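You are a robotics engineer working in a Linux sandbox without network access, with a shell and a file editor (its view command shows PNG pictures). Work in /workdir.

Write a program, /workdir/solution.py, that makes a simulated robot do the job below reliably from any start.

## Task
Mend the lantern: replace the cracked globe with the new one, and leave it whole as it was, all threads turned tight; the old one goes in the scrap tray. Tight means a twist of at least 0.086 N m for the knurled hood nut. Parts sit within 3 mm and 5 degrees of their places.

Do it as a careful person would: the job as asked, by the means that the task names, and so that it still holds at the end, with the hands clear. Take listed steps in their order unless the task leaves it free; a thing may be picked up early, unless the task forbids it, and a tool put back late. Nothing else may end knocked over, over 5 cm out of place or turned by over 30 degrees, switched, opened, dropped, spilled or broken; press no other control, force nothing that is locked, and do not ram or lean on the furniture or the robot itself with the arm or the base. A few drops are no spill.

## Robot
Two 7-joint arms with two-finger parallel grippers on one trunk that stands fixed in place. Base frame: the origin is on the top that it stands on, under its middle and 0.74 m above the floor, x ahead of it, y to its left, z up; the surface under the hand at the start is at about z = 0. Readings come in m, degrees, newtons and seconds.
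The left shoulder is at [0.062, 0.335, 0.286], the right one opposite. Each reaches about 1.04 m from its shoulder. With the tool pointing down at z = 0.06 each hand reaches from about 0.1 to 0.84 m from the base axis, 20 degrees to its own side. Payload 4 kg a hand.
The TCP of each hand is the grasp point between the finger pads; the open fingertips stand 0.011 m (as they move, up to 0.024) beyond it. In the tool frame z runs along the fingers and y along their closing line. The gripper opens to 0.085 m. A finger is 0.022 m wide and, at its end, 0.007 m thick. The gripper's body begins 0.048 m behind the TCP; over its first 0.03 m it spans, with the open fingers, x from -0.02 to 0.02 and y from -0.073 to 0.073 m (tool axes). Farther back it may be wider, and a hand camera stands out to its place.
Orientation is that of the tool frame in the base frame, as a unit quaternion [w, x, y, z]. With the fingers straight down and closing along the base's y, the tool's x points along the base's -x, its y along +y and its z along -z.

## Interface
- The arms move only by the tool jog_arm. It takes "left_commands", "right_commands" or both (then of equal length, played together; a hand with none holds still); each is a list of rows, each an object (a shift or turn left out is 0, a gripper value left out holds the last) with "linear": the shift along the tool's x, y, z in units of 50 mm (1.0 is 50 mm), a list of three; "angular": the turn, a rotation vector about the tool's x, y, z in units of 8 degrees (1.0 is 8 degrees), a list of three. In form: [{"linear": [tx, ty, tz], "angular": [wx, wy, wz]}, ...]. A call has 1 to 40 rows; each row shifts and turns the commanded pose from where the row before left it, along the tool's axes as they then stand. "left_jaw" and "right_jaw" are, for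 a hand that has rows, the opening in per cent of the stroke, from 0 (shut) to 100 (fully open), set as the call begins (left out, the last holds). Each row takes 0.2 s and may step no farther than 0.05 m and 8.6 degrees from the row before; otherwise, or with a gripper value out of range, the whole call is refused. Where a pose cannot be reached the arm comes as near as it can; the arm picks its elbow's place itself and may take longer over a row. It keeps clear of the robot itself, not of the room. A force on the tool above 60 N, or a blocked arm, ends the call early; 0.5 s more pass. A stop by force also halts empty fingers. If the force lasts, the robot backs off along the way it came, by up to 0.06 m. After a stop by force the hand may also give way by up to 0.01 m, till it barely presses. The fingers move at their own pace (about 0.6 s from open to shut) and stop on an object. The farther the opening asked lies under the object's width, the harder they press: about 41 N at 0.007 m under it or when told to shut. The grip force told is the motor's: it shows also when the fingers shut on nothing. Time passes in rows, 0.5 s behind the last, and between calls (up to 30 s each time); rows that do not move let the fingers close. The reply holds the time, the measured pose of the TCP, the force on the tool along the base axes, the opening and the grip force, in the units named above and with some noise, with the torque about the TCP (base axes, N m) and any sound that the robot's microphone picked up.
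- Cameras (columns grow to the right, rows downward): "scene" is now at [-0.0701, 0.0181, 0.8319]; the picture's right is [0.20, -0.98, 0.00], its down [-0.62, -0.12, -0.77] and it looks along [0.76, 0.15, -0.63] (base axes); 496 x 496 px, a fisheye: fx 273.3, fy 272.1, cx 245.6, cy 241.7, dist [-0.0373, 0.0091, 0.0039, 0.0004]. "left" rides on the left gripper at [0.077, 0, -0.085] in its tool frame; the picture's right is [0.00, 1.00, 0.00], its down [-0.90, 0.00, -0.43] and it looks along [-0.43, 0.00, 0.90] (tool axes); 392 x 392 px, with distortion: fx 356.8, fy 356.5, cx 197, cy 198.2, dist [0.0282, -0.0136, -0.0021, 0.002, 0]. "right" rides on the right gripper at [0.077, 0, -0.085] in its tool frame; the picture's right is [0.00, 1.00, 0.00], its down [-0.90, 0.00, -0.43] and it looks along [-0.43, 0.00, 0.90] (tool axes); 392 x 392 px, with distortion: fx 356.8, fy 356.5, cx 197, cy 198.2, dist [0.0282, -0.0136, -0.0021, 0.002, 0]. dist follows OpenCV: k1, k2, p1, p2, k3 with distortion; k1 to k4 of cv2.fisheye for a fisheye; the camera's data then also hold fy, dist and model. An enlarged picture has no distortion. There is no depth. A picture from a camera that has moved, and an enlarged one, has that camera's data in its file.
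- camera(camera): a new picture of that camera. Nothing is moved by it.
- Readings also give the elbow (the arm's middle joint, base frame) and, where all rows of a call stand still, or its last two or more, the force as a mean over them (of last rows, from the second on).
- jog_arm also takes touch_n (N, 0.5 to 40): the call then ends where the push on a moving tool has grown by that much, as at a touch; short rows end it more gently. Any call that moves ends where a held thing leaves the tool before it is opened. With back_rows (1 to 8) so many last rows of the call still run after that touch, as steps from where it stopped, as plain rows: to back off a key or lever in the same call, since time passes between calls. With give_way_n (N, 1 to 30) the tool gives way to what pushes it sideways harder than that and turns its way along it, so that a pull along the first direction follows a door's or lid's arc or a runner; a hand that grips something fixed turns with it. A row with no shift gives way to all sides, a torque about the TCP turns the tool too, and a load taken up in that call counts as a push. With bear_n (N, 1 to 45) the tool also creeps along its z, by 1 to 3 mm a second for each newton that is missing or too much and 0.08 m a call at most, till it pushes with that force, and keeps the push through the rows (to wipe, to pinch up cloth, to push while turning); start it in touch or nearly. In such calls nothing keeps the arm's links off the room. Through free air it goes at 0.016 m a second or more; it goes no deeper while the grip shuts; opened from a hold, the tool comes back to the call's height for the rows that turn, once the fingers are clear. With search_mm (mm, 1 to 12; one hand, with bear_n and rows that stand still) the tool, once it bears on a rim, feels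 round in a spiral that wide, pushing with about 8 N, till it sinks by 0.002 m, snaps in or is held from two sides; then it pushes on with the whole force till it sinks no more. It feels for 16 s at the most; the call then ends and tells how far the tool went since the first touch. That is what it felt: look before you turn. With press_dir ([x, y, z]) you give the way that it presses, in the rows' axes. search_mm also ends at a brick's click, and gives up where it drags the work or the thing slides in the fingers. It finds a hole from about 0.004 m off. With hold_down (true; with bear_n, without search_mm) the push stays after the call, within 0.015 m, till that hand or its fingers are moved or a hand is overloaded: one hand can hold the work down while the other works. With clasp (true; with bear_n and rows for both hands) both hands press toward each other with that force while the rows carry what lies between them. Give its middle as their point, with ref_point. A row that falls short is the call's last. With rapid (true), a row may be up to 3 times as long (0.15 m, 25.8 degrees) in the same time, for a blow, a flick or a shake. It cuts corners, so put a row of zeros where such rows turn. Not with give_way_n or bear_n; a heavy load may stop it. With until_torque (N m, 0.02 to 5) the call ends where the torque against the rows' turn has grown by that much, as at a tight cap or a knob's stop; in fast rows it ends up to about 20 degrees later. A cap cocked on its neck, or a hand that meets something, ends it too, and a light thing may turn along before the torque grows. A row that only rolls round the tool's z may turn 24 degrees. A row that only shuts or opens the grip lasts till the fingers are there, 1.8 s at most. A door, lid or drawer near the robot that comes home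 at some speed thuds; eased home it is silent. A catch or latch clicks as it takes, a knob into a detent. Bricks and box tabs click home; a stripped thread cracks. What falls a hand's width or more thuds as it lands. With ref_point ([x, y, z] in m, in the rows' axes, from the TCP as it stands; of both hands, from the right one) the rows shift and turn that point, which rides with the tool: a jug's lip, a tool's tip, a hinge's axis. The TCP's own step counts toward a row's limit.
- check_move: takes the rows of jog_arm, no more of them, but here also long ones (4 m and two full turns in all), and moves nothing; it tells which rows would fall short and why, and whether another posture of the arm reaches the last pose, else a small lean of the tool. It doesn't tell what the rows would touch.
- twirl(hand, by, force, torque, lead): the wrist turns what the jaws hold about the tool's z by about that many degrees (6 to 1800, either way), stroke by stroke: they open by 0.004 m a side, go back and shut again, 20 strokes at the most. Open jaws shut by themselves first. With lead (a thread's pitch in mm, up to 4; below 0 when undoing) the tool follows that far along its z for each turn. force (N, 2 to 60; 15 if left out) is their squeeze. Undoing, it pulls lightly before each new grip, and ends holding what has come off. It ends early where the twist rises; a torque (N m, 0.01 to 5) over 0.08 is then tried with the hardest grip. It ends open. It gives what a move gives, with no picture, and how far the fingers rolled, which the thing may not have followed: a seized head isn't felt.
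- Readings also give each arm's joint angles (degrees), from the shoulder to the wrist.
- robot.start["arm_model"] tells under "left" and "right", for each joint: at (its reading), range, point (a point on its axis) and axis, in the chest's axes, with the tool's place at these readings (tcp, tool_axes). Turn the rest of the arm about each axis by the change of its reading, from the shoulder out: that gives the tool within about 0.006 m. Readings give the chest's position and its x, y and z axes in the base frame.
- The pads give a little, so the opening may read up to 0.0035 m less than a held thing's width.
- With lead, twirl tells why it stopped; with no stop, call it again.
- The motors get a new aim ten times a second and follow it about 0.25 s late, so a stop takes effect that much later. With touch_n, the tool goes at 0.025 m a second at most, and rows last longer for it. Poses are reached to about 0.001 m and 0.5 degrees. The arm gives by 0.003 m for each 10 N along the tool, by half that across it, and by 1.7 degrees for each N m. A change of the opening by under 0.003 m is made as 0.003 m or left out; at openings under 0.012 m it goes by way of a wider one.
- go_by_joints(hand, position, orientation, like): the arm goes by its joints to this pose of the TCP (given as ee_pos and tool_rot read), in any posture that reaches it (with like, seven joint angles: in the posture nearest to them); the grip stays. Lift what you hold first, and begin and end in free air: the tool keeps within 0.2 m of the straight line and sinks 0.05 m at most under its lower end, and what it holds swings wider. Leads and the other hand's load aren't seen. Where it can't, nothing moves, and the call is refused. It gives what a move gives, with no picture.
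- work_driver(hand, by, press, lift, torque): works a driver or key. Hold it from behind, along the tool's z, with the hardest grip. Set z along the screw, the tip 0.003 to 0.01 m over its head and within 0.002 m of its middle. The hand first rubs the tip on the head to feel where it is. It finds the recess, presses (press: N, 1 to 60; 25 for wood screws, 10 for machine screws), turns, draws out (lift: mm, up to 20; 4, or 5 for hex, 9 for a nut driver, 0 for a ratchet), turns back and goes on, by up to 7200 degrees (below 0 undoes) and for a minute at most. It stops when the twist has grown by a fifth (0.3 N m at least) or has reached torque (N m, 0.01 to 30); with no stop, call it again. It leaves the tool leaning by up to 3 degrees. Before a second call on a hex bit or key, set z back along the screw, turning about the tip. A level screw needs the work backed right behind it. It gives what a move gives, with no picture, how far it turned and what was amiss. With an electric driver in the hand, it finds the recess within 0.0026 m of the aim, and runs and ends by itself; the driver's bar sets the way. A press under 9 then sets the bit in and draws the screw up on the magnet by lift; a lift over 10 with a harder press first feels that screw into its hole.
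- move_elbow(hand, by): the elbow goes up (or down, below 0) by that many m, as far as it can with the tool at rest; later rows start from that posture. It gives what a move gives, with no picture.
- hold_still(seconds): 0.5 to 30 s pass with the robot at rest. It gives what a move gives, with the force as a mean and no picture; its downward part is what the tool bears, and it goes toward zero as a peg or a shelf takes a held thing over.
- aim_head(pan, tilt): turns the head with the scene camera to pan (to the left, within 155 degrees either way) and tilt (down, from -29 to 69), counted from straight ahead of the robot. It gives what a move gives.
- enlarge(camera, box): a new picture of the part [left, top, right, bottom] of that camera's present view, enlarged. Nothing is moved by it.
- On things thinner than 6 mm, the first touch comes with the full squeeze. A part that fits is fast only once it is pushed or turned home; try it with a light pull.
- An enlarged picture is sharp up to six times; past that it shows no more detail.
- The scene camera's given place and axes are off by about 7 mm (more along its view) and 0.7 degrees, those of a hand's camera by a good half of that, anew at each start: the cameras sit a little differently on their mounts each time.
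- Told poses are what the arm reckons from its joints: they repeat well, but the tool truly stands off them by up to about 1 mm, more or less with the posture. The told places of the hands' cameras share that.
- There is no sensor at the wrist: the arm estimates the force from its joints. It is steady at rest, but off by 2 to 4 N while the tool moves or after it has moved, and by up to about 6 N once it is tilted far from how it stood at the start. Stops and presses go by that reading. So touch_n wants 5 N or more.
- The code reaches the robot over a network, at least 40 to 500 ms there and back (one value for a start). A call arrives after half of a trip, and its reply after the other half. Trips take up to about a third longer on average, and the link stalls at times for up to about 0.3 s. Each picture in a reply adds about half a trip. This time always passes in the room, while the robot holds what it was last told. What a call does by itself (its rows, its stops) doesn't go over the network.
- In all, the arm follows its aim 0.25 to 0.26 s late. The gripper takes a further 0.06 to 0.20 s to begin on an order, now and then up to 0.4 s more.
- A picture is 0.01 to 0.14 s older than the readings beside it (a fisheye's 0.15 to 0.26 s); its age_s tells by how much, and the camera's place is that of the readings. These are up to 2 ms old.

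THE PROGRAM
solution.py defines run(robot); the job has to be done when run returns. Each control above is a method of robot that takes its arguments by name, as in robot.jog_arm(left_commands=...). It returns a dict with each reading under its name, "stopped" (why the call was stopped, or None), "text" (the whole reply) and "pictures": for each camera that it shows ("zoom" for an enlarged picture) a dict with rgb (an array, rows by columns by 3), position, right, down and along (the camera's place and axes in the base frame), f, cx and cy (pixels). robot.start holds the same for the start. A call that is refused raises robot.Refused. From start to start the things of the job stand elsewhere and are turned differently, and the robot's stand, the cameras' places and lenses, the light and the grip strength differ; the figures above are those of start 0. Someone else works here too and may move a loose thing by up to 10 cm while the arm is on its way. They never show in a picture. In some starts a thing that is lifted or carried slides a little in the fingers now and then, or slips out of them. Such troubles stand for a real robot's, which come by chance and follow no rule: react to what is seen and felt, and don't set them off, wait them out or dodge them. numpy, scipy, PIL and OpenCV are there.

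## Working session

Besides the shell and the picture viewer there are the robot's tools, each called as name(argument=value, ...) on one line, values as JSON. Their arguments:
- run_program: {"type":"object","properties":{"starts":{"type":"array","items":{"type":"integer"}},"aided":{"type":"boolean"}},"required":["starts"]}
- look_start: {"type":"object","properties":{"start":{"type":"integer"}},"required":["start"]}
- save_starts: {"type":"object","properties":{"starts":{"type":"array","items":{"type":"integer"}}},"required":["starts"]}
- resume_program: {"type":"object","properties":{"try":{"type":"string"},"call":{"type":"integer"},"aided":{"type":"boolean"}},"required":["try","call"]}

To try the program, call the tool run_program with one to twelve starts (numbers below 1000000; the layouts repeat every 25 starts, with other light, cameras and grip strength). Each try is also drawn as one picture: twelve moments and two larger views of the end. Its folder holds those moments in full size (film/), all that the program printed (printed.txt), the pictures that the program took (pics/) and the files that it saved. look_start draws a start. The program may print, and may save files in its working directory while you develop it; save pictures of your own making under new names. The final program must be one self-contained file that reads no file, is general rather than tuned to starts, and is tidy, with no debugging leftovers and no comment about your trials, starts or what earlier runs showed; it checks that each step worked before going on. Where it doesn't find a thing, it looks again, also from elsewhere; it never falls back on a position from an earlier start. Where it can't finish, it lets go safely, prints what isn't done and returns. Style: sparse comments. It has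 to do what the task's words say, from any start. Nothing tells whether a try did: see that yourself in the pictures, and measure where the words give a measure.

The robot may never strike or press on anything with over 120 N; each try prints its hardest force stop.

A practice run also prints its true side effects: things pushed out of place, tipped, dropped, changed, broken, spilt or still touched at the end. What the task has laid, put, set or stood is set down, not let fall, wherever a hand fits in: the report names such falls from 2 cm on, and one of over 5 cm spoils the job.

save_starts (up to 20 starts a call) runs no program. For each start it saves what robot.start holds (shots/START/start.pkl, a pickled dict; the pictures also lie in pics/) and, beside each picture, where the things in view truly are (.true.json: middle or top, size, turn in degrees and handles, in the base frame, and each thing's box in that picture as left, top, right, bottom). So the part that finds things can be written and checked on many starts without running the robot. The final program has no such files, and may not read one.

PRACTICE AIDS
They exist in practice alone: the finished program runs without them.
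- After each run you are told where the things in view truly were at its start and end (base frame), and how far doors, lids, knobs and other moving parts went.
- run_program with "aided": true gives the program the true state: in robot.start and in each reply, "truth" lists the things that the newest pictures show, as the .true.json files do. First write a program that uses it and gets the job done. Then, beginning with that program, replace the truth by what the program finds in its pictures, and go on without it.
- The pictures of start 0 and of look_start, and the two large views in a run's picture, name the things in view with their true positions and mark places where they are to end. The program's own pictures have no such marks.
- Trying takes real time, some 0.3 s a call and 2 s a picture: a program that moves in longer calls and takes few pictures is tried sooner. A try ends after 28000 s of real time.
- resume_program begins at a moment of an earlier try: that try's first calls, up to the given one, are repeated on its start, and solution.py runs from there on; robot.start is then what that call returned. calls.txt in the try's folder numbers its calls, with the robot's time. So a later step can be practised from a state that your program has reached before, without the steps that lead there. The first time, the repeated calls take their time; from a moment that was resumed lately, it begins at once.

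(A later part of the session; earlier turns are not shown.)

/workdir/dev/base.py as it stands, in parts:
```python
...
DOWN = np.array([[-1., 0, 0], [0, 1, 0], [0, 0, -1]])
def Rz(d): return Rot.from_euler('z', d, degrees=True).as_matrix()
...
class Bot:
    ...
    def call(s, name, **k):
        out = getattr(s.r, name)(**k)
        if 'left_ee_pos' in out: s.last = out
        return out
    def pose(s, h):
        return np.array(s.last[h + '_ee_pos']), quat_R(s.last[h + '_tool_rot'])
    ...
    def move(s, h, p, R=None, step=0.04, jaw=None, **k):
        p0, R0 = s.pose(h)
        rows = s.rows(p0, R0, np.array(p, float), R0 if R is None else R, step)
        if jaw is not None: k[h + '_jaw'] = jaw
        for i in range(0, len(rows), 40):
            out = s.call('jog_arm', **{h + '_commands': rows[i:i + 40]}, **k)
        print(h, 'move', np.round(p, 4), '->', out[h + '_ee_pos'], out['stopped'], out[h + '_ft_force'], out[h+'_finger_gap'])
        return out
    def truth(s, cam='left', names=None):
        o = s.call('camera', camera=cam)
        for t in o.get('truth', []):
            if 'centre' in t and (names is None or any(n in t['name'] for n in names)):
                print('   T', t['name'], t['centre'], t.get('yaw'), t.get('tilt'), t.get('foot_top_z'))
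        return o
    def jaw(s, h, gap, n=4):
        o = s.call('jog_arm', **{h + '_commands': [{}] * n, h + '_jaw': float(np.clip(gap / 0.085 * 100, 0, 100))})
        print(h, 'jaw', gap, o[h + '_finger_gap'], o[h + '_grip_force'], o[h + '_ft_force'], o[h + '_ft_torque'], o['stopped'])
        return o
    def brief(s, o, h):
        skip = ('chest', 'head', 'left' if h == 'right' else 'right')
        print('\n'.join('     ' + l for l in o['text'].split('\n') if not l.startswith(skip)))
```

run_program(starts=[0], aided=true)

```text
start 0: the program ran to its end; ended at 211 s after 25 calls; force stops 0; side effects: none; picture: runs/004_start0/film.png
truly, at the start (base frame, m): lantern burner middle [0.404, 0.038, 0.089], turned -91.0 degrees; new globe middle [0.413, 0.283, 0.033], turned 56.0 degrees; globe guard middle [0.404, 0.038, 0.11], turned -91.0 degrees; lantern hood middle [0.404, 0.038, 0.155], turned -91.0 degrees; knurled hood nut middle [0.404, 0.038, 0.175], turned -91.0 degrees; cracked globe middle [0.404, 0.038, 0.109], turned -91.0 degrees; scrap tray top [0.36, -0.27, 0.004], turned -90.0 degrees; scrap tray middle [0.36, -0.27, 0.013], turned -90.0 degrees
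truly, at the end (base frame, m): lantern burner middle [0.404, 0.038, 0.089], turned -91.0 degrees; new globe middle [0.413, 0.283, 0.033], turned 56.0 degrees; globe guard middle [0.403, 0.038, 0.11], turned -91.0 degrees; lantern hood middle [0.403, 0.038, 0.155], turned -91.0 degrees; knurled hood nut middle [0.404, 0.038, 0.179], turned -83.0 degrees; cracked globe middle [0.404, 0.038, 0.109], turned -91.0 degrees; scrap tray top [0.36, -0.27, 0.004], turned -90.0 degrees; lantern leaflet middle [0.657, -0.129, 0.133], turned -98.0 degrees; scrap tray middle [0.36, -0.27, 0.013], turned -90.0 degrees
os: [0.4025, 0.0379, 0.1963]
     left_tool_rot: [0.003, 0.255, 0.967, 0.007]
     left_ft_force: [1.1, -0.4, -0.8]
     left_mean force: [1.15, -0.39, -0.85]
     left_ft_torque: [0.06, 0.09, -0.03]
     left_finger_gap: 0.0396
     left_grip_force: 0.0
     left_joint angles: [79.9, 35.9, 62.6, 96.8, -33.2, 68.3, -159.5]
     left_elbow: [0.113, 0.0841, 0.624]
     fingers rolled: -180.0
     strokes: 3
   T lantern burner [0.404, 0.038, 0.089] -91.0 0 [0.0, 0.177]
   T lantern hood [0.404, 0.038, 0.155] -91.0 0 [0.142, 0.169]
   T knurled hood nut [0.404, 0.038, 0.178] 113.0 0 [0.171, 0.184]
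     time: 148.7
     left_ee_pos: [0.4023, 0.0383, 0.1965]
     left_tool_rot: [0.001, 0.256, 0.967, 0.006]
     left_ft_force: [-0.4, 2.0, -1.1]
     left_mean force: [-0.33, 2.0, -1.09]
     left_ft_torque: [-0.45, -0.22, 0.04]
     left_finger_gap: 0.0396
     left_grip_force: 0.0
     left_joint angles: [79.8, 35.8, 62.6, 96.8, -33.2, 68.4, -159.3]
     left_elbow: [0.1129, 0.0851, 0.6239]
     fingers rolled: -180.0
     strokes: 3
   T lantern burner [0.404, 0.038, 0.089] -91.0 0 [0.0, 0.177]
   T lantern hood [0.404, 0.038, 0.155] -91.0 0 [0.142, 0.169]
   T knurled hood nut [0.404, 0.038, 0.178] -68.0 0 [0.172, 0.185]
     time: 178.5
     left_ee_pos: [0.4027, 0.038, 0.1973]
     left_tool_rot: [-0.001, 0.256, 0.967, 0.007]
     left_ft_force: [0.9, 1.1, -2.6]
     left_mean force: [0.86, 1.09, -2.59]
     left_ft_torque: [-0.24, 0.05, 0.03]
     left_finger_gap: 0.0396
     left_grip_force: 0.0
     left_joint angles: [78.7, 35.2, 60.5, 96.3, -31.9, 68.3, -160.5]
     left_elbow: [0.1171, 0.09, 0.6269]
     fingers rolled: -180.0
     strokes: 3
   T lantern burner [0.404, 0.038, 0.089] -91.0 0 [0.0, 0.177]
   T lantern hood [0.403, 0.038, 0.155] -91.0 0 [0.142, 0.169]
   T knurled hood nut [0.404, 0.038, 0.179] 110.0 0 [0.172, 0.185]
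     time: 210.8
     left_ee_pos: [0.4025, 0.0379, 0.1982]
     left_tool_rot: [-0.006, 0.965, 0.261, 0.001]
     left_ft_force: [0.0, 0.5, -3.4]
     left_mean force: [-0.02, 0.52, -3.36]
     left_ft_torque: [-0.1, -0.07, 0.07]
     left_finger_gap: 0.04
     left_grip_force: 0.0
     left_joint angles: [59.6, 26.7, 27.7, 95.5, -13.1, 61.5, -58.3]
     left_elbow: [0.1619, 0.1679, 0.6601]
     fingers rolled: -180.0
     strokes: 3
   T lantern burner [0.404, 0.038, 0.089] -91.0 0 [0.0, 0.177]
   T lantern hood [0.403, 0.038, 0.155] -91.0 0 [0.142, 0.169]
   T knurled hood nut [0.404, 0.038, 0.179] -83.0 0 [0.173, 0.186]
```

```bash
cd /workdir; grep -v "elbow\|mean force\|grip_force" runs/004_start0/printed.txt | head -110
```

```text
right move [ 0.25 -0.35  0.4 ] -> [0.2503, -0.3503, 0.4005] None [0.0, 0.9, 0.1] 0.0852
left move [0.404 0.038 0.3  ] -> [0.4043, 0.0379, 0.3009] None [0.4, 0.3, 0.0] 0.0
left move [0.404 0.038 0.215] -> [0.4044, 0.039, 0.2147] None [0.2, 1.4, -1.3] 0.0
left move [0.404 0.038 0.195] -> [0.4041, 0.0382, 0.2052] stopped in row 14 (left hand): the force on the tool changed by as much as was asked; the commanded pose now lies on the row's line, as far along as the tool got [0.5, 0.3, -1.7] 0.0
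     time: 10.3
     left_ee_pos: [0.4041, 0.0382, 0.2052]
     left_tool_rot: [-0.001, 0.709, 0.705, 0.001]
     left_ft_force: [0.5, 0.3, -1.7]
     left_ft_torque: [0.05, -0.07, 0.17]
     left_finger_gap: 0.0
     left_joint angles: [0.9, 70.1, -105.6, 92.6, 68.8, 104.0, 171.4]
     left joints allow a turn about the tool's z of: [0.0, -360.0]
     stopped in row 14 (left hand): the force on the tool changed by as much as was asked; the commanded pose now lies on the row's line, as far along as the tool got
left move [0.404 0.038 0.22 ] -> [0.4043, 0.0384, 0.2198] None [1.3, 0.8, -2.0] 0.0424
left move [0.404 0.038 0.194] -> [0.4037, 0.0375, 0.1939] None [0.4, -0.5, -1.9] 0.0424
   T lantern burner [0.404, 0.038, 0.089] -91.0 0 [0.0, 0.177]
   T new globe [0.413, 0.283, 0.033] 56.0 0 [0.0, 0.065]
   T globe guard [0.404, 0.038, 0.11] -91.0 0 [0.076, 0.145]
   T lantern hood [0.404, 0.038, 0.155] -91.0 0 [0.141, 0.168]
   T knurled hood nut [0.404, 0.038, 0.175] -91.0 0 [0.168, 0.181]
   T cracked globe [0.404, 0.038, 0.109] -91.0 0 [0.076, 0.141]
   T lantern leaflet [0.657, -0.129, 0.133] -98.0 0 [0.0, 0.265]
   T scrap tray [0.36, -0.27, 0.013] -90.0 0 [0.0, 0.025]
left jaw 0.02 0.0268 31.6 [-0.2, -1.0, -1.2] [0.1, -0.18, 0.07] None
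   T lantern burner [0.404, 0.038, 0.089] -91.0 0 [0.0, 0.177]
   T new globe [0.413, 0.283, 0.033] 56.0 0 [0.0, 0.065]
   T globe guard [0.404, 0.038, 0.11] -91.0 0 [0.076, 0.145]
   T lantern hood [0.404, 0.038, 0.155] -91.0 0 [0.141, 0.168]
   T knurled hood nut [0.404, 0.038, 0.175] -90.0 0 [0.168, 0.181]
   T cracked globe [0.404, 0.038, 0.109] -91.0 0 [0.076, 0.141]
   T lantern leaflet [0.657, -0.129, 0.133] -98.0 0 [0.0, 0.265]
   T scrap tray [0.36, -0.27, 0.013] -90.0 0 [0.0, 0.025]
     time: 25.9
     left_ee_pos: [0.403, 0.0386, 0.1949]
     left_tool_rot: [0.002, 0.708, -0.706, 0.001]
     left_ft_force: [0.0, 1.2, -0.7]
     left_ft_torque: [-0.28, -0.09, 0.09]
     left_finger_gap: 0.0404
     left_joint angles: [1.6, 42.1, -66.2, 94.1, 40.2, 70.9, 13.7]
     fingers rolled: -180.0
     strokes: 2
   T lantern burner [0.404, 0.038, 0.089] -91.0 0 [0.0, 0.177]
   T lantern hood [0.404, 0.038, 0.155] -91.0 0 [0.142, 0.169]
   T knurled hood nut [0.404, 0.038, 0.176] 114.0 0 [0.169, 0.182]
     time: 38.1
     left_ee_pos: [0.4028, 0.0386, 0.1953]
     left_tool_rot: [0.002, 0.706, 0.708, -0.001]
     left_ft_force: [0.3, 1.3, -1.5]
     left_ft_torque: [-0.28, 0.09, -0.06]
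     left_finger_gap: 0.0379
     left_joint angles: [29.9, 26.2, -14.8, 95.3, 7.4, 59.2, -137.2]
     fingers rolled: -180.0
     strokes: 2
   T lantern burner [0.404, 0.038, 0.089] -91.0 0 [0.0, 0.177]
   T lantern hood [0.404, 0.038, 0.155] -91.0 0 [0.142, 0.169]
   T knurled hood nut [0.404, 0.038, 0.176] -67.0 0 [0.17, 0.183]
     time: 58.4
     left_ee_pos: [0.4033, 0.038, 0.1957]
     left_tool_rot: [0.003, 0.255, 0.967, 0.001]
     left_ft_force: [-1.1, 1.1, -1.4]
     left_ft_torque: [-0.16, -0.24, 0.11]
     left_finger_gap: 0.0376
     left_joint angles: [62.3, 27.1, 32.0, 96.5, -15.8, 60.7, -175.9]
     fingers rolled: -180.0
     strokes: 2
   T lantern burner [0.404, 0.038, 0.089] -91.0 0 [0.0, 0.177]
   T lantern hood [0.404, 0.038, 0.155] -91.0 0 [0.142, 0.169]
   T knurled hood nut [0.404, 0.038, 0.177] 114.0 0 [0.17, 0.183]
     time: 88.9
     left_ee_pos: [0.4029, 0.0379, 0.1964]
     left_tool_rot: [0.003, 0.255, 0.967, 0.003]
     left_ft_force: [0.5, 0.7, -1.4]
     left_ft_torque: [-0.29, 0.01, 0.01]
     left_finger_gap: 0.0404
     left_joint angles: [79.2, 35.2, 61.4, 97.0, -32.8, 67.7, -159.8]
     fingers rolled: -180.0
     strokes: 3
   T lantern burner [0.404, 0.038, 0.089] -91.0 0 [0.0, 0.177]
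   T lantern hood [0.404, 0.038, 0.155] -91.0 0 [0.142, 0.169]
   T knurled hood nut [0.404, 0.038, 0.177] -66.0 0 [0.171, 0.184]
     time: 118.8
     left_ee_pos: [0.4025, 0.0379, 0.1963]
     left_tool_rot: [0.003, 0.255, 0.967, 0.007]
     left_ft_force: [1.1, -0.4, -0.8]
     left_ft_torque: [0.06, 0.09, -0.03]
     left_finger_gap: 0.0396
     left_joint angles: [79.9, 35.9, 62.6, 96.8, -33.2, 68.3, -159.5]
     fingers rolled: -180.0
     strokes: 3
   T lantern burner [0.404, 0.038, 0.089] -91.0 0 [0.0, 0.177]
   T lantern hood [0.404, 0.038, 0.155] -91.0 0 [0.142, 0.169]
   T knurled hood nut [0.404, 0.038, 0.178] 113.0 0 [0.171, 0.184]
     time: 148.7
     left_ee_pos: [0.4023, 0.0383, 0.1965]
     left_tool_rot: [0.001, 0.256, 0.967, 0.006]
     left_ft_force: [-0.4, 2.0, -1.1]
     left_ft_torque: [-0.45, -0.22, 0.04]
     left_finger_gap: 0.0396
     left_joint angles: [79.8, 35.8, 62.6, 96.8, -33.2, 68.4, -159.3]
     fingers rolled: -180.0
     strokes: 3
   T lantern burner [0.404, 0.038, 0.089] -91.0 0 [0.0, 0.177]
   T lantern hood [0.404, 0.038, 0.155] -91.0 0 [0.142, 0.169]
   T knurled hood nut [0.404, 0.038, 0.178] -68.0 0 [0.172, 0.185]
     time: 178.5
     left_ee_pos: [0.4027, 0.038, 0.1973]
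     left_tool_rot: [-0.001, 0.256, 0.967, 0.007]
     left_ft_force: [0.9, 1.1, -2.6]
     left_ft_torque: [-0.24, 0.05, 0.03]
     left_finger_gap: 0.0396
```

View /workdir/runs/004_start0/film.png

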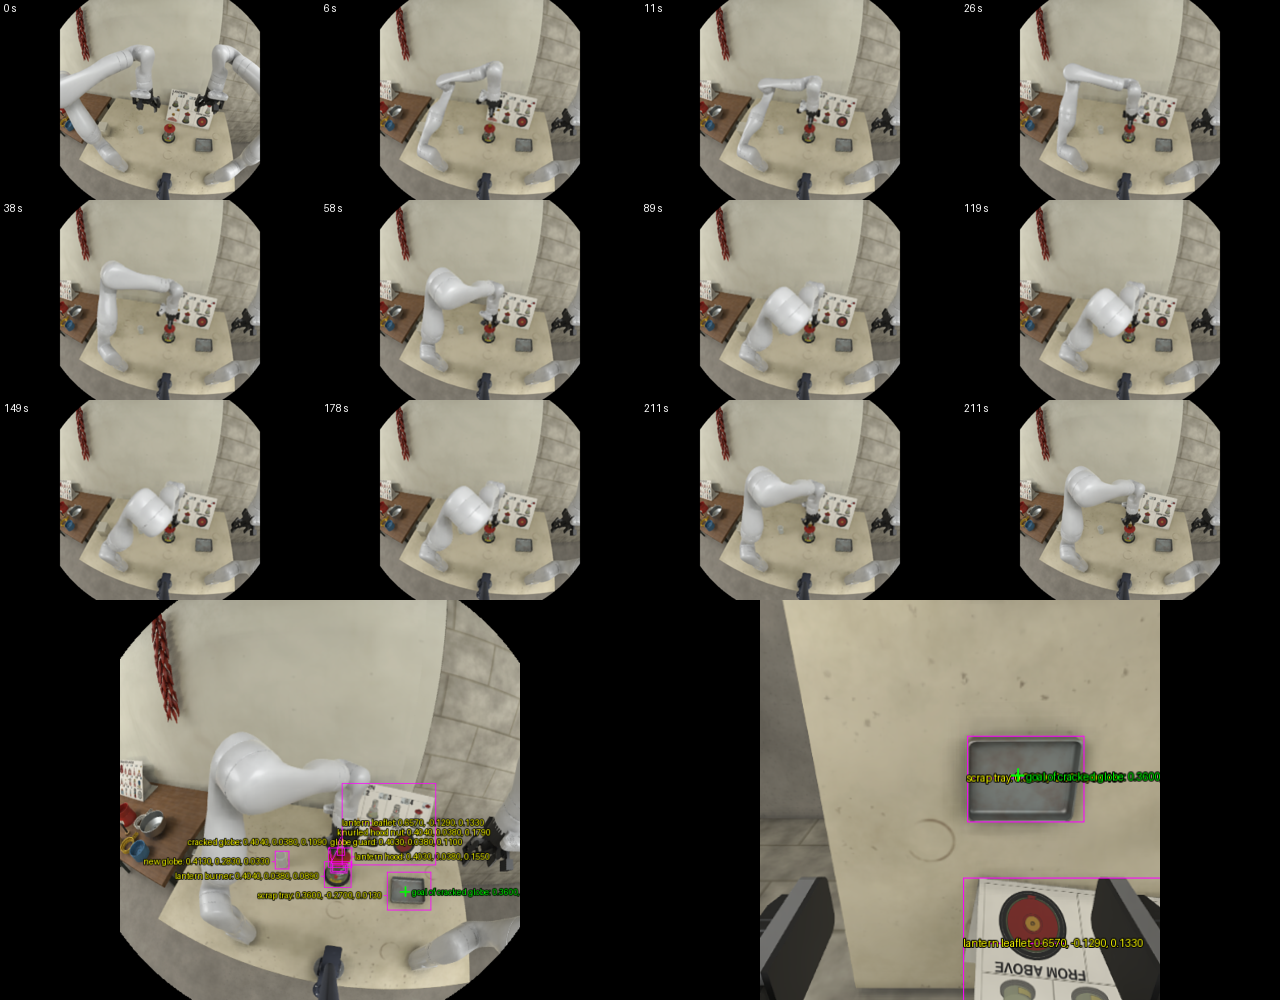

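```bash
cd /workdir; cat >> dev/base.py <<'EOF'
    def roll(s, h, deg, dz=0.0, per=20, tail=0, **k):
        n = int(np.ceil(abs(deg) / per))
        rows = [{'linear': [0, 0, dz / n / 0.05], 'angular': [0, 0, deg / n / 8]}] * n + [{}] * tail
        o = s.call('jog_arm', **{h + '_commands': rows}, **k)
        print(h, 'roll', deg, o[h + '_ee_pos'], o[h + '_joint angles'], 'F', o[h + '_ft_force'], 'T', o[h + '_ft_torque'], o[h + '_finger_gap'], o['stopped'])
        return o
EOF
cat dev/base.py > solution.py; cat >> solution.py <<'EOF'

def run(robot):
    b = Bot(robot); h='left'
    L = np.array([0.404, 0.038, 0])
    Z = np.array([0,0,1.])
    R = DOWN
    b.move('right', [0.25, -0.35, 0.4], DOWN)
    b.move(h, L + 0.25*Z, R, jaw=50)
    o=b.move(h, L + 0.194*Z, R); b.brief(o,h)
    b.jaw(h, 0.02)
    for k in range(4):
        b.roll(h, -5, per=2.5, tail=2)
    b.truth(h, ['nut','burner'])
    b.roll(h, -268, dz=-0.0009)
    for i in range(10):
        b.truth(h, ['nut','burner'])
        o = b.call('jog_arm', left_commands=[{'linear':[0,0,-0.02]},{'linear':[0,0,-0.02]},{},{},{}])
        print('pull', o['left_ee_pos'], o['left_ft_force'], o.get('left_mean force'))
        t = b.truth(h, ['nut','burner'])
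        nut=[x for x in t['truth'] if 'nut' in x['name']][0]
        o = b.call('jog_arm', left_commands=[{'linear':[0,0,0.02]},{'linear':[0,0,0.02]},{},{},{}])
        print('back', o['left_ee_pos'], o['left_ft_force'], o.get('left_mean force'))
        if nut['foot_top_z'][0] > 0.1775: break
        b.jaw(h, 0.04)
        b.roll(h, 288)
        b.jaw(h, 0.02)
        b.roll(h, -288, dz=-0.001)
EOF
```

```text
(no output)
```

run_program(starts=[0], aided=true)

```text
start 0: the program ran to its end; ended at 181 s after 90 calls; force stops 0; side effects: none; picture: runs/005_start0/film.png
truly, at the start (base frame, m): lantern burner middle [0.404, 0.038, 0.089], turned -91.0 degrees; new globe middle [0.413, 0.283, 0.033], turned 56.0 degrees; globe guard middle [0.404, 0.038, 0.11], turned -91.0 degrees; lantern hood middle [0.404, 0.038, 0.155], turned -91.0 degrees; knurled hood nut middle [0.404, 0.038, 0.175], turned -91.0 degrees; cracked globe middle [0.404, 0.038, 0.109], turned -91.0 degrees; scrap tray top [0.36, -0.27, 0.004], turned -90.0 degrees; scrap tray middle [0.36, -0.27, 0.013], turned -90.0 degrees
truly, at the end (base frame, m): lantern burner middle [0.407, 0.037, 0.089], turned -29.0 degrees; new globe middle [0.413, 0.283, 0.033], turned 56.0 degrees; globe guard middle [0.407, 0.036, 0.11], turned -27.0 degrees; lantern hood middle [0.408, 0.037, 0.155], turned -27.0 degrees; knurled hood nut middle [0.314, 0.539, 0.013], turned 98.0 degrees; scrap tray top [0.36, -0.27, 0.004], turned -90.0 degrees; lantern leaflet middle [0.657, -0.129, 0.133], turned -98.0 degrees; scrap tray middle [0.36, -0.27, 0.013], turned -90.0 degrees
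, 92.5, 95.7, -53.9, 88.6, -99.0] F [-0.5, 0.8, -0.4] T [-0.4, -0.02, -0.04] 0.0268 None
   T lantern burner [0.407, 0.037, 0.089] -29.0 0 [0.0, 0.177]
   T knurled hood nut [0.405, 0.034, 0.183] 102.0 4 [0.176, 0.191]
pull [0.4038, 0.037, 0.2068] [0.4, 1.5, -2.3] [0.36, 1.56, -2.29]
   T lantern burner [0.407, 0.037, 0.089] -29.0 0 [0.0, 0.177]
   T knurled hood nut [0.405, 0.035, 0.185] 102.0 4 [0.177, 0.192]
back [0.404, 0.0368, 0.2061] [0.2, 0.8, -0.3] [0.13, 0.76, -0.29]
left jaw 0.04 0.04 0.1 [0.3, 1.1, -1.3] [-0.3, -0.16, 0.07] None
left roll 288 [0.4046, 0.0379, 0.205] [-1.6, 56.3, -88.2, 92.4, 56.1, 87.3, 90.6] F [-0.2, 1.2, -1.4] T [-0.38, -0.05, 0.07] 0.04 None
left jaw 0.02 0.0196 0.1 [0.9, 0.6, -0.9] [-0.22, 0.07, 0.0] None
left roll -288 [0.4032, 0.0368, 0.2074] [86.8, 52.6, 91.2, 95.8, -52.5, 87.1, -99.6] F [0.9, 0.7, -1.4] T [-0.24, 0.09, -0.01] 0.0199 None
   T lantern burner [0.407, 0.037, 0.089] -29.0 0 [0.0, 0.177]
   T knurled hood nut [0.314, 0.539, 0.013] 98.0 90 [-0.005, 0.03]
pull [0.4035, 0.0372, 0.2085] [-0.3, -0.5, -1.4] [-0.27, -0.5, -1.39]
   T lantern burner [0.407, 0.037, 0.089] -29.0 0 [0.0, 0.177]
   T knurled hood nut [0.314, 0.539, 0.013] 98.0 90 [-0.005, 0.03]
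back [0.4035, 0.037, 0.207] [0.4, -0.5, -1.7] [0.39, -0.47, -1.71]
left jaw 0.04 0.04 0.0 [0.3, -0.5, -1.7] [0.07, -0.03, -0.02] None
left roll 288 [0.4037, 0.0365, 0.2071] [-1.5, 58.3, -91.4, 92.7, 58.5, 89.7, 88.5] F [1.4, -1.0, -1.6] T [0.01, 0.14, 0.02] 0.04 None
left jaw 0.02 0.0196 0.0 [1.0, 0.4, -2.2] [-0.1, -0.07, 0.08] None
left roll -288 [0.4037, 0.037, 0.2087] [86.8, 52.5, 91.2, 95.7, -52.4, 87.1, -99.9] F [0.5, -0.3, -1.6] T [-0.1, 0.0, 0.05] 0.0196 None
   T lantern burner [0.407, 0.037, 0.089] -29.0 0 [0.0, 0.177]
   T knurled hood nut [0.314, 0.539, 0.013] 98.0 90 [-0.005, 0.03]
pull [0.4038, 0.037, 0.2102] [0.6, -0.3, -2.1] [0.53, -0.26, -2.07]
   T lantern burner [0.407, 0.037, 0.089] -29.0 0 [0.0, 0.177]
   T knurled hood nut [0.314, 0.539, 0.013] 98.0 90 [-0.005, 0.03]
back [0.4037, 0.0371, 0.208] [1.3, -0.2, -2.3] [1.24, -0.26, -2.28]
left jaw 0.04 0.0396 0.0 [1.3, -0.2, -2.3] [-0.02, 0.06, 0.12] None
left roll 288 [0.4038, 0.0368, 0.2087] [-1.5, 58.3, -91.5, 92.3, 58.3, 90.1, 88.9] F [-1.1, -0.3, -2.5] T [-0.04, -0.15, 0.04] 0.0396 None
left jaw 0.02 0.0196 0.0 [-0.9, 0.8, -2.7] [-0.17, -0.18, 0.02] None
left roll -288 [0.4031, 0.0369, 0.2095] [86.6, 52.4, 91.0, 95.4, -52.1, 87.5, -100.0] F [-0.3, 0.3, -2.2] T [-0.15, -0.13, 0.01] 0.0196 None
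```

```bash
cd /workdir; d=$(ls -d runs/* | tail -1); grep -v "elbow\|grip_force" $d/printed.txt | cut -c1-190 | head -130
```

```text
right move [ 0.25 -0.35  0.4 ] -> [0.2507, -0.3502, 0.4006] None [-0.2, 0.6, 0.2] 0.0852
left move [0.404 0.038 0.25 ] -> [0.4044, 0.0393, 0.2508] None [-0.6, -0.4, -2.4] 0.0424
left move [0.404 0.038 0.194] -> [0.4039, 0.0381, 0.1935] None [-0.6, 1.0, -1.4] 0.0424
     time: 6.3
     left_ee_pos: [0.4039, 0.0381, 0.1935]
     left_tool_rot: [-0.001, -0.003, 1.0, 0.0]
     left_ft_force: [-0.6, 1.0, -1.4]
     left_ft_torque: [-0.21, -0.17, 0.03]
     left_finger_gap: 0.0424
     left_joint angles: [34.7, 26.0, -7.8, 95.2, 3.9, 59.1, 135.9]
     left joints allow a turn about the tool's z of: [90.0, -360.0]
left jaw 0.02 0.0268 32.3 [-2.1, 4.0, 0.2] [-0.33, -0.19, 0.0] None
left roll -5 [0.4037, 0.0378, 0.1941] [36.9, 25.8, -4.7, 95.1, 2.3, 59.3, 132.6] F [-2.7, 2.7, 1.1] T [-0.03, -0.4, 0.02] 0.0264 None
left roll -5 [0.4037, 0.0378, 0.1941] [37.6, 25.8, -3.6, 95.1, 1.8, 59.4, 128.1] F [-2.0, 3.3, 2.0] T [-0.34, -0.12, -0.06] 0.0264 None
left roll -5 [0.4035, 0.0377, 0.1941] [38.7, 25.7, -2.5, 95.2, 1.6, 59.2, 123.2] F [-1.1, 2.5, 2.9] T [0.0, -0.09, -0.01] 0.0264 None
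left roll -5 [0.4035, 0.0377, 0.1941] [39.5, 25.7, -1.4, 95.1, 1.1, 59.4, 118.5] F [-2.2, 2.9, 1.5] T [-0.1, -0.25, 0.02] 0.0264 None
   T lantern burner [0.404, 0.038, 0.089] -91.0 0 [0.0, 0.177]
   T knurled hood nut [0.404, 0.038, 0.175] -57.0 0 [0.169, 0.182]
left roll -268 [0.4034, 0.0373, 0.195] [86.2, 51.7, 88.1, 97.0, -52.0, 84.1, -100.2] F [-0.8, 3.6, -0.8] T [-0.18, 0.11, 0.06] 0.0248 None
   T lantern burner [0.404, 0.038, 0.089] -91.0 0 [0.0, 0.177]
   T knurled hood nut [0.404, 0.038, 0.176] -139.0 0 [0.169, 0.182]
pull [0.4034, 0.0376, 0.1949] [1.1, 1.3, -7.0] [1.18, 1.48, -6.38]
   T lantern burner [0.404, 0.038, 0.089] -91.0 0 [0.0, 0.177]
   T knurled hood nut [0.404, 0.038, 0.176] -139.0 0 [0.169, 0.182]
back [0.4035, 0.0376, 0.1949] [0.8, 2.2, -1.3] [0.58, 2.06, -1.28]
left jaw 0.04 0.0404 0.1 [1.0, 0.3, -2.1] [-0.16, 0.18, 0.03] None
left roll 288 [0.4042, 0.0371, 0.1947] [-1.5, 55.6, -85.8, 93.5, 55.7, 84.6, 91.1] F [-0.2, 1.3, -1.8] T [-0.29, 0.05, 0.05] 0.0404 None
left jaw 0.02 0.0268 32.0 [1.1, 1.1, -1.9] [-0.24, 0.11, 0.06] None
left roll -288 [0.4044, 0.0369, 0.1959] [86.4, 54.1, 91.1, 96.8, -54.1, 86.7, -98.5] F [0.9, 2.3, -2.7] T [-0.14, 0.14, 0.02] 0.0268 None
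   T lantern burner [0.405, 0.039, 0.089] -86.0 0 [0.0, 0.178]
   T knurled hood nut [0.405, 0.038, 0.177] 147.0 1 [0.17, 0.184]
pull [0.4043, 0.0374, 0.1958] [0.5, 0.6, -6.7] [0.48, 0.59, -6.41]
   T lantern burner [0.405, 0.039, 0.089] -86.0 0 [0.0, 0.178]
   T knurled hood nut [0.405, 0.038, 0.177] 146.0 0 [0.17, 0.184]
back [0.4046, 0.0374, 0.1958] [0.4, 2.1, -3.3] [0.68, 1.75, -3.58]
left jaw 0.04 0.0396 0.1 [-0.7, 1.0, -2.5] [-0.25, -0.1, -0.06] None
left roll 288 [0.4041, 0.0376, 0.1959] [-1.6, 54.3, -84.6, 93.9, 54.7, 83.3, 91.6] F [0.5, 0.9, -1.6] T [-0.32, -0.02, 0.1] 0.0396 None
left jaw 0.02 0.0264 32.1 [-2.0, 3.6, -0.9] [-0.29, -0.37, -0.02] None
left roll -288 [0.4043, 0.0362, 0.1968] [86.5, 56.4, 94.0, 96.6, -56.0, 89.3, -96.9] F [2.3, -0.6, -5.0] T [-0.18, 0.12, 0.0] 0.0248 None
   T lantern burner [0.406, 0.035, 0.089] -70.0 0 [0.0, 0.178]
   T knurled hood nut [0.406, 0.035, 0.178] 86.0 0 [0.171, 0.184]
pull [0.4043, 0.0367, 0.1969] [0.6, 0.4, -9.6] [0.81, 0.14, -9.01]
   T lantern burner [0.406, 0.035, 0.089] -70.0 0 [0.0, 0.178]
   T knurled hood nut [0.405, 0.035, 0.178] 86.0 0 [0.171, 0.184]
back [0.4043, 0.0371, 0.197] [0.6, -1.2, -3.6] [0.44, -1.05, -4.1]
left jaw 0.04 0.0404 0.1 [0.3, 1.2, -2.0] [-0.29, -0.05, -0.01] None
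left roll 288 [0.4039, 0.0376, 0.1972] [-1.4, 54.4, -84.6, 93.2, 54.4, 83.9, 92.2] F [-1.0, -0.6, -2.0] T [-0.04, -0.23, 0.15] 0.0404 None
left jaw 0.02 0.0268 32.2 [0.0, -3.3, -0.8] [0.06, -0.15, 0.05] None
left roll -288 [0.4032, 0.0369, 0.1992] [86.6, 56.1, 94.0, 96.3, -55.4, 89.6, -97.3] F [-1.1, 3.5, -1.6] T [-0.08, -0.06, 0.05] 0.0268 None
   T lantern burner [0.404, 0.039, 0.09] -61.0 1 [0.0, 0.18]
   T knurled hood nut [0.405, 0.036, 0.18] 13.0 2 [0.173, 0.186]
pull [0.4037, 0.0373, 0.1992] [-0.7, 1.3, -9.0] [-0.81, 1.49, -8.48]
   T lantern burner [0.404, 0.039, 0.09] -61.0 1 [0.0, 0.18]
   T knurled hood nut [0.405, 0.037, 0.179] 13.0 1 [0.173, 0.186]
back [0.4044, 0.0374, 0.1992] [-1.3, 2.8, -5.0] [-1.31, 2.87, -5.01]
left jaw 0.04 0.04 0.1 [-0.6, 0.3, -3.1] [-0.1, -0.1, 0.02] None
left roll 288 [0.4037, 0.0369, 0.1996] [-1.6, 54.2, -84.8, 93.3, 54.3, 83.8, 92.0] F [0.6, 1.8, -1.3] T [-0.32, 0.07, 0.05] 0.04 None
left jaw 0.02 0.0264 31.9 [-0.4, 4.3, -1.5] [-0.21, -0.12, -0.11] None
left roll -288 [0.4043, 0.0368, 0.1996] [86.3, 55.9, 93.9, 96.5, -55.8, 89.6, -96.8] F [1.6, -0.3, -7.2] T [-0.46, -0.08, 0.0] 0.0248 None
   T lantern burner [0.406, 0.036, 0.089] -47.0 1 [0.0, 0.178]
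   T knurled hood nut [0.405, 0.037, 0.18] -49.0 1 [0.173, 0.186]
pull [0.404, 0.0371, 0.1997] [0.6, 0.6, -11.9] [0.75, 0.41, -11.32]
   T lantern burner [0.406, 0.036, 0.089] -47.0 1 [0.0, 0.178]
   T knurled hood nut [0.405, 0.037, 0.18] -49.0 1 [0.173, 0.186]
back [0.4044, 0.0367, 0.1995] [0.5, -0.5, -6.3] [0.3, -0.39, -6.74]
left jaw 0.04 0.0404 0.1 [-0.2, 0.5, -3.8] [-0.28, -0.1, 0.02] None
left roll 288 [0.4041, 0.037, 0.2012] [-1.6, 54.1, -84.9, 92.9, 54.0, 84.0, 92.5] F [0.9, 0.6, -1.7] T [-0.19, 0.16, 0.07] 0.0404 None
left jaw 0.02 0.0268 31.9 [1.2, -2.1, -2.2] [-0.35, 0.21, 0.15] None
left roll -288 [0.404, 0.0369, 0.2028] [86.3, 55.6, 94.0, 96.1, -55.3, 89.9, -97.6] F [-0.6, 4.8, -1.3] T [-0.19, -0.05, -0.02] 0.0268 None
   T lantern burner [0.405, 0.038, 0.09] -40.0 2 [-0.001, 0.181]
   T knurled hood nut [0.405, 0.035, 0.181] -121.0 2 [0.174, 0.188]
pull [0.4036, 0.0372, 0.2026] [0.2, 2.7, -8.7] [0.16, 2.99, -7.6]
   T lantern burner [0.404, 0.038, 0.09] -39.0 1 [0.0, 0.18]
   T knurled hood nut [0.405, 0.036, 0.181] -121.0 1 [0.174, 0.188]
back [0.4038, 0.0382, 0.2024] [-0.4, 4.0, -3.5] [-0.43, 3.91, -3.69]
left jaw 0.04 0.04 0.1 [-1.4, 1.8, -1.7] [-0.21, -0.22, -0.03] None
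left roll 288 [0.4041, 0.0371, 0.2027] [-1.3, 52.8, -83.3, 92.7, 52.9, 83.2, 93.1] F [-0.8, 1.5, -2.1] T [-0.29, -0.15, -0.03] 0.04 None
left jaw 0.02 0.0252 23.6 [-1.0, 5.8, -1.7] [-0.24, -0.12, -0.04] None
left roll -288 [0.4043, 0.0372, 0.2033] [86.4, 50.6, 88.1, 96.3, -51.0, 84.2, -101.1] F [2.5, -1.3, -3.7] T [-0.09, -0.09, -0.01] 0.0248 None
   T lantern burner [0.406, 0.037, 0.089] -30.0 1 [0.0, 0.179]
   T knurled hood nut [0.405, 0.038, 0.181] 176.0 1 [0.175, 0.188]
pull [0.4042, 0.0369, 0.2034] [1.9, -0.9, -7.0] [1.95, -0.91, -6.67]
   T lantern burner [0.406, 0.037, 0.089] -30.0 1 [0.0, 0.179]
   T knurled hood nut [0.405, 0.038, 0.181] 176.0 1 [0.175, 0.188]
back [0.4046, 0.0368, 0.2033] [2.0, -1.3, -4.6] [1.87, -1.33, -4.83]
left jaw 0.04 0.0404 0.1 [0.5, 0.1, -0.8] [-0.23, 0.02, -0.05] None
left roll 288 [0.4035, 0.0366, 0.2036] [-1.4, 53.9, -85.1, 92.8, 54.1, 84.4, 92.0] F [-0.6, -0.6, -2.0] T [0.05, -0.16, -0.1] 0.0404 None
left jaw 0.02 0.0268 32.1 [0.2, -1.9, -2.6] [-0.16, -0.14, -0.06] None
left roll -288 [0.4032, 0.0354, 0.2059] [86.6, 54.0, 92.5, 95.7, -53.9, 88.6, -99.0] F [-0.5, 0.8, -0.4] T [-0.4, -0.02, -0.04] 0.0268 None
   T lantern burner [0.407, 0.037, 0.089] -29.0 0 [0.0, 0.177]
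   T knurled hood nut [0.405, 0.034, 0.183] 102.0 4 [0.176, 0.191]
pull [0.4038, 0.037, 0.2068] [0.4, 1.5, -2.3] [0.36, 1.56, -2.29]
   T lantern burner [0.407, 0.037, 0.089] -29.0 0 [0.0, 0.177]
   T knurled hood nut [0.405, 0.035, 0.185] 102.0 4 [0.177, 0.192]
back [0.404, 0.0368, 0.2061] [0.2, 0.8, -0.3] [0.13, 0.76, -0.29]
left jaw 0.04 0.04 0.1 [0.3, 1.1, -1.3] [-0.3, -0.16, 0.07] None
left roll 288 [0.4046, 0.0379, 0.205] [-1.6, 56.3, -88.2, 92.4, 56.1, 87.3, 90.6] F [-0.2, 1.2, -1.4] T [-0.38, -0.05, 0.07] 0.04 None
left jaw 0.02 0.0196 0.1 [0.9, 0.6, -0.9] [-0.22, 0.07, 0.0] None
left roll -288 [0.4032, 0.0368, 0.2074] [86.8, 52.6, 91.2, 95.8, -52.5, 87.1, -99.6] F [0.9, 0.7, -1.4] T [-0.24, 0.09, -0.01] 0.0199 None
   T lantern burner [0.407, 0.037, 0.089] -29.0 0 [0.0, 0.177]
   T knurled hood nut [0.314, 0.539, 0.013] 98.0 90 [-0.005, 0.03]
pull [0.4035, 0.0372, 0.2085] [-0.3, -0.5, -1.4] [-0.27, -0.5, -1.39]
   T lantern burner [0.407, 0.037, 0.089] -29.0 0 [0.0, 0.177]
   T knurled hood nut [0.314, 0.539, 0.013] 98.0 90 [-0.005, 0.03]
back [0.4035, 0.037, 0.207] [0.4, -0.5, -1.7] [0.39, -0.47, -1.71]
left jaw 0.04 0.04 0.0 [0.3, -0.5, -1.7] [0.07, -0.03, -0.02] None
left roll 288 [0.4037, 0.0365, 0.2071] [-1.5, 58.3, -91.4, 92.7, 58.5, 89.7, 88.5] F [1.4, -1.0, -1.6] T [0.01, 0.14, 0.02] 0.04 None
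left jaw 0.02 0.0196 0.0 [1.0, 0.4, -2.2] [-0.1, -0.07, 0.08] None
left roll -288 [0.4037, 0.037, 0.2087] [86.8, 52.5, 91.2, 95.7, -52.4, 87.1, -99.9] F [0.5, -0.3, -1.6] T [-0.1, 0.0, 0.05] 0.0196 None
   T lantern burner [0.407, 0.037, 0.089] -29.0 0 [0.0, 0.177]
   T knurled hood nut [0.314, 0.539, 0.013] 98.0 90 [-0.005, 0.03]
pull [0.4038, 0.037, 0.2102] [0.6, -0.3, -2.1] [0.53, -0.26, -2.07]
   T lantern burner [0.407, 0.037, 0.089] -29.0 0 [0.0, 0.177]
   T knurled hood nut [0.314, 0.539, 0.013] 98.0 90 [-0.005, 0.03]
back [0.4037, 0.0371, 0.208] [1.3, -0.2, -2.3] [1.24, -0.26, -2.28]
left jaw 0.04 0.0396 0.0 [1.3, -0.2, -2.3] [-0.02, 0.06, 0.12] None
left roll 288 [0.4038, 0.0368, 0.2087] [-1.5, 58.3, -91.5, 92.3, 58.3, 90.1, 88.9] F [-1.1, -0.3, -2.5] T [-0.04, -0.15, 0.04] 0.0396 None
left jaw 0.02 0.0196 0.0 [-0.9, 0.8, -2.7] [-0.17, -0.18, 0.02] None
left roll -288 [0.4031, 0.0369, 0.2095] [86.6, 52.4, 91.0, 95.4, -52.1, 87.5, -100.0] F [-0.3, 0.3, -2.2] T [-0.15, -0.13, 0.01] 0.0196 None
```

```bash
cd /workdir; cat dev/base.py > solution.py; cat >> solution.py <<'EOF'

def run(robot):
    b = Bot(robot); h='left'
    L = np.array([0.404, 0.038, 0])
    Z = np.array([0,0,1.])
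    R = Rz(60) @ DOWN
    b.move('right', [0.25, -0.35, 0.4], DOWN)
    b.move(h, L + 0.25*Z, R, jaw=50)
    o=b.move(h, L + 0.194*Z, R); b.brief(o,h)
    for i in range(4):
        o = b.call('twirl', hand=h, by=-1080, force=20, lead=-1.2); b.brief(o,h)
        b.truth(h, ['nut','burner','hood'])
        if o[h+'_finger_gap']<0.03: break
    p,R = b.pose(h)
    b.move(h, p+0.03*Z, step=0.005)
    b.truth(h, ['nut','burner','hood'])
    b.call('enlarge', camera=h, box=[100,150,292,342])
EOF
```

```text
(no output)
```

run_program(starts=[0], aided=true)

```text
start 0: the program ran to its end; ended at 211 s after 12 calls; force stops 0; side effects: gl nut is still touched; picture: runs/006_start0/film.png
truly, at the start (base frame, m): lantern burner middle [0.404, 0.038, 0.089], turned -91.0 degrees; new globe middle [0.413, 0.283, 0.033], turned 56.0 degrees; globe guard middle [0.404, 0.038, 0.11], turned -91.0 degrees; lantern hood middle [0.404, 0.038, 0.155], turned -91.0 degrees; knurled hood nut middle [0.404, 0.038, 0.175], turned -91.0 degrees; cracked globe middle [0.404, 0.038, 0.109], turned -91.0 degrees; scrap tray top [0.36, -0.27, 0.004], turned -90.0 degrees; scrap tray middle [0.36, -0.27, 0.013], turned -90.0 degrees
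truly, at the end (base frame, m): lantern burner middle [0.404, 0.038, 0.089], turned -91.0 degrees; new globe middle [0.413, 0.283, 0.033], turned 56.0 degrees; globe guard middle [0.404, 0.038, 0.11], turned -91.0 degrees; lantern hood middle [0.404, 0.039, 0.155], turned -91.0 degrees; knurled hood nut middle [0.404, 0.038, 0.216], turned 22.0 degrees; scrap tray top [0.36, -0.27, 0.004], turned -90.0 degrees; lantern leaflet middle [0.657, -0.129, 0.133], turned -98.0 degrees; scrap tray middle [0.36, -0.27, 0.013], turned -90.0 degrees

     left_ft_force: [0.1, -0.3, -0.1]
     left_ft_torque: [-0.06, -0.13, 0.06]
     left_finger_gap: 0.0424
     left_grip_force: 0.1
     left_joint angles: [38.9, 25.6, -1.7, 95.5, 0.6, 59.0, 79.2]
     left_elbow: [0.2051, 0.2199, 0.6649]
     left joints allow a turn about the tool's z of: [150.0, -310.0]
     time: 68.4
     left_ee_pos: [0.4031, 0.038, 0.1966]
     left_tool_rot: [0.003, 0.093, 0.996, 0.0]
     left_ft_force: [0.7, -1.0, -0.7]
     left_mean force: [0.76, -1.07, -0.64]
     left_ft_torque: [0.15, 0.0, 0.01]
     left_finger_gap: 0.0391
     left_grip_force: 0.1
     left_joint angles: [81.3, 37.4, 66.6, 97.3, -36.4, 69.7, -175.2]
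     left_elbow: [0.1089, 0.0742, 0.616]
     fingers rolled: -830.0
     strokes: 5
   T lantern burner [0.404, 0.038, 0.089] -91.0 0 [0.0, 0.177]
   T lantern hood [0.404, 0.038, 0.155] -91.0 0 [0.142, 0.169]
   T knurled hood nut [0.404, 0.038, 0.177] 12.0 0 [0.171, 0.184]
     time: 139.1
     left_ee_pos: [0.4029, 0.0381, 0.1989]
     left_tool_rot: [0.006, 0.09, 0.996, 0.005]
     left_ft_force: [-1.0, 0.3, -0.4]
     left_mean force: [-1.07, 0.32, -0.42]
     left_ft_torque: [-0.18, -0.17, 0.07]
     left_finger_gap: 0.0379
     left_grip_force: 0.0
     left_joint angles: [82.0, 37.8, 67.5, 96.9, -36.2, 70.3, -175.8]
     left_elbow: [0.106, 0.071, 0.615]
     fingers rolled: -720.0
     strokes: 5
   T lantern burner [0.404, 0.038, 0.089] -91.0 0 [0.0, 0.177]
   T lantern hood [0.404, 0.039, 0.155] -91.0 0 [0.142, 0.169]
   T knurled hood nut [0.404, 0.038, 0.179] 12.0 0 [0.173, 0.186]
     time: 208.0
     left_ee_pos: [0.403, 0.0381, 0.2055]
     left_tool_rot: [0.002, 0.004, 1.0, 0.006]
     left_ft_force: [0.3, -0.5, -3.0]
     left_ft_torque: [-0.11, 0.05, -0.1]
     left_finger_gap: 0.0248
     left_grip_force: 40.8
     left_joint angles: [86.2, 47.4, 83.8, 95.8, -47.0, 81.2, -175.6]
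     left_elbow: [0.0919, 0.0169, 0.566]
     fingers rolled: -730.0
     strokes: 5
     stopped: it has come off its thread and is still held
   T lantern burner [0.404, 0.038, 0.089] -91.0 0 [0.0, 0.177]
   T lantern hood [0.404, 0.039, 0.155] -91.0 0 [0.142, 0.169]
   T knurled hood nut [0.404, 0.039, 0.186] 22.0 1 [0.179, 0.193]
left move [0.403  0.0381 0.2355] -> [0.4027, 0.0379, 0.2352] None [0.2, 0.9, -2.6] 0.0248
   T lantern burner [0.404, 0.038, 0.089] -91.0 0 [0.0, 0.177]
   T lantern hood [0.404, 0.039, 0.155] -91.0 0 [0.142, 0.169]
   T knurled hood nut [0.404, 0.038, 0.216] 22.0 1 [0.209, 0.223]
```

```bash
cd /workdir; d=$(ls -d runs/* | tail -1); grep -v "elbow" $d/printed.txt | cut -c1-250 | head -40; cat $d/calls.txt
```

```text
right move [ 0.25 -0.35  0.4 ] -> [0.2501, -0.3506, 0.4009] None [0.0, 1.0, 0.0] 0.0852
left move [0.404 0.038 0.25 ] -> [0.4047, 0.0375, 0.2501] None [0.1, -1.4, -2.6] 0.0424
left move [0.404 0.038 0.194] -> [0.4035, 0.0385, 0.1939] None [0.1, -0.3, -0.1] 0.0424
     time: 5.5
     left_ee_pos: [0.4035, 0.0385, 0.1939]
     left_tool_rot: [-0.002, -0.501, 0.866, 0.0]
     left_ft_force: [0.1, -0.3, -0.1]
     left_ft_torque: [-0.06, -0.13, 0.06]
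     left_finger_gap: 0.0424
     left_grip_force: 0.1
     left_joint angles: [38.9, 25.6, -1.7, 95.5, 0.6, 59.0, 79.2]
     left joints allow a turn about the tool's z of: [150.0, -310.0]
     time: 68.4
     left_ee_pos: [0.4031, 0.038, 0.1966]
     left_tool_rot: [0.003, 0.093, 0.996, 0.0]
     left_ft_force: [0.7, -1.0, -0.7]
     left_mean force: [0.76, -1.07, -0.64]
     left_ft_torque: [0.15, 0.0, 0.01]
     left_finger_gap: 0.0391
     left_grip_force: 0.1
     left_joint angles: [81.3, 37.4, 66.6, 97.3, -36.4, 69.7, -175.2]
     fingers rolled: -830.0
     strokes: 5
   T lantern burner [0.404, 0.038, 0.089] -91.0 0 [0.0, 0.177]
   T lantern hood [0.404, 0.038, 0.155] -91.0 0 [0.142, 0.169]
   T knurled hood nut [0.404, 0.038, 0.177] 12.0 0 [0.171, 0.184]
     time: 139.1
     left_ee_pos: [0.4029, 0.0381, 0.1989]
     left_tool_rot: [0.006, 0.09, 0.996, 0.005]
     left_ft_force: [-1.0, 0.3, -0.4]
     left_mean force: [-1.07, 0.32, -0.42]
     left_ft_torque: [-0.18, -0.17, 0.07]
     left_finger_gap: 0.0379
     left_grip_force: 0.0
     left_joint angles: [82.0, 37.8, 67.5, 96.9, -36.2, 70.3, -175.8]
     fingers rolled: -720.0
     strokes: 5
   T lantern burner [0.404, 0.038, 0.089] -91.0 0 [0.0, 0.177]
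   T lantern hood [0.404, 0.039, 0.155] -91.0 0 [0.142, 0.169]
   T knurled hood nut [0.404, 0.038, 0.179] 12.0 0 [0.173, 0.186]
1 2.0 s jog_arm
2 4.4 s jog_arm
3 5.5 s jog_arm
4 68.4 s twirl
5 68.6 s camera
6 139.1 s twirl
7 139.2 s camera
8 208.0 s twirl
9 208.2 s camera
10 210.1 s jog_arm
11 210.2 s camera
12 210.4 s enlarge
```

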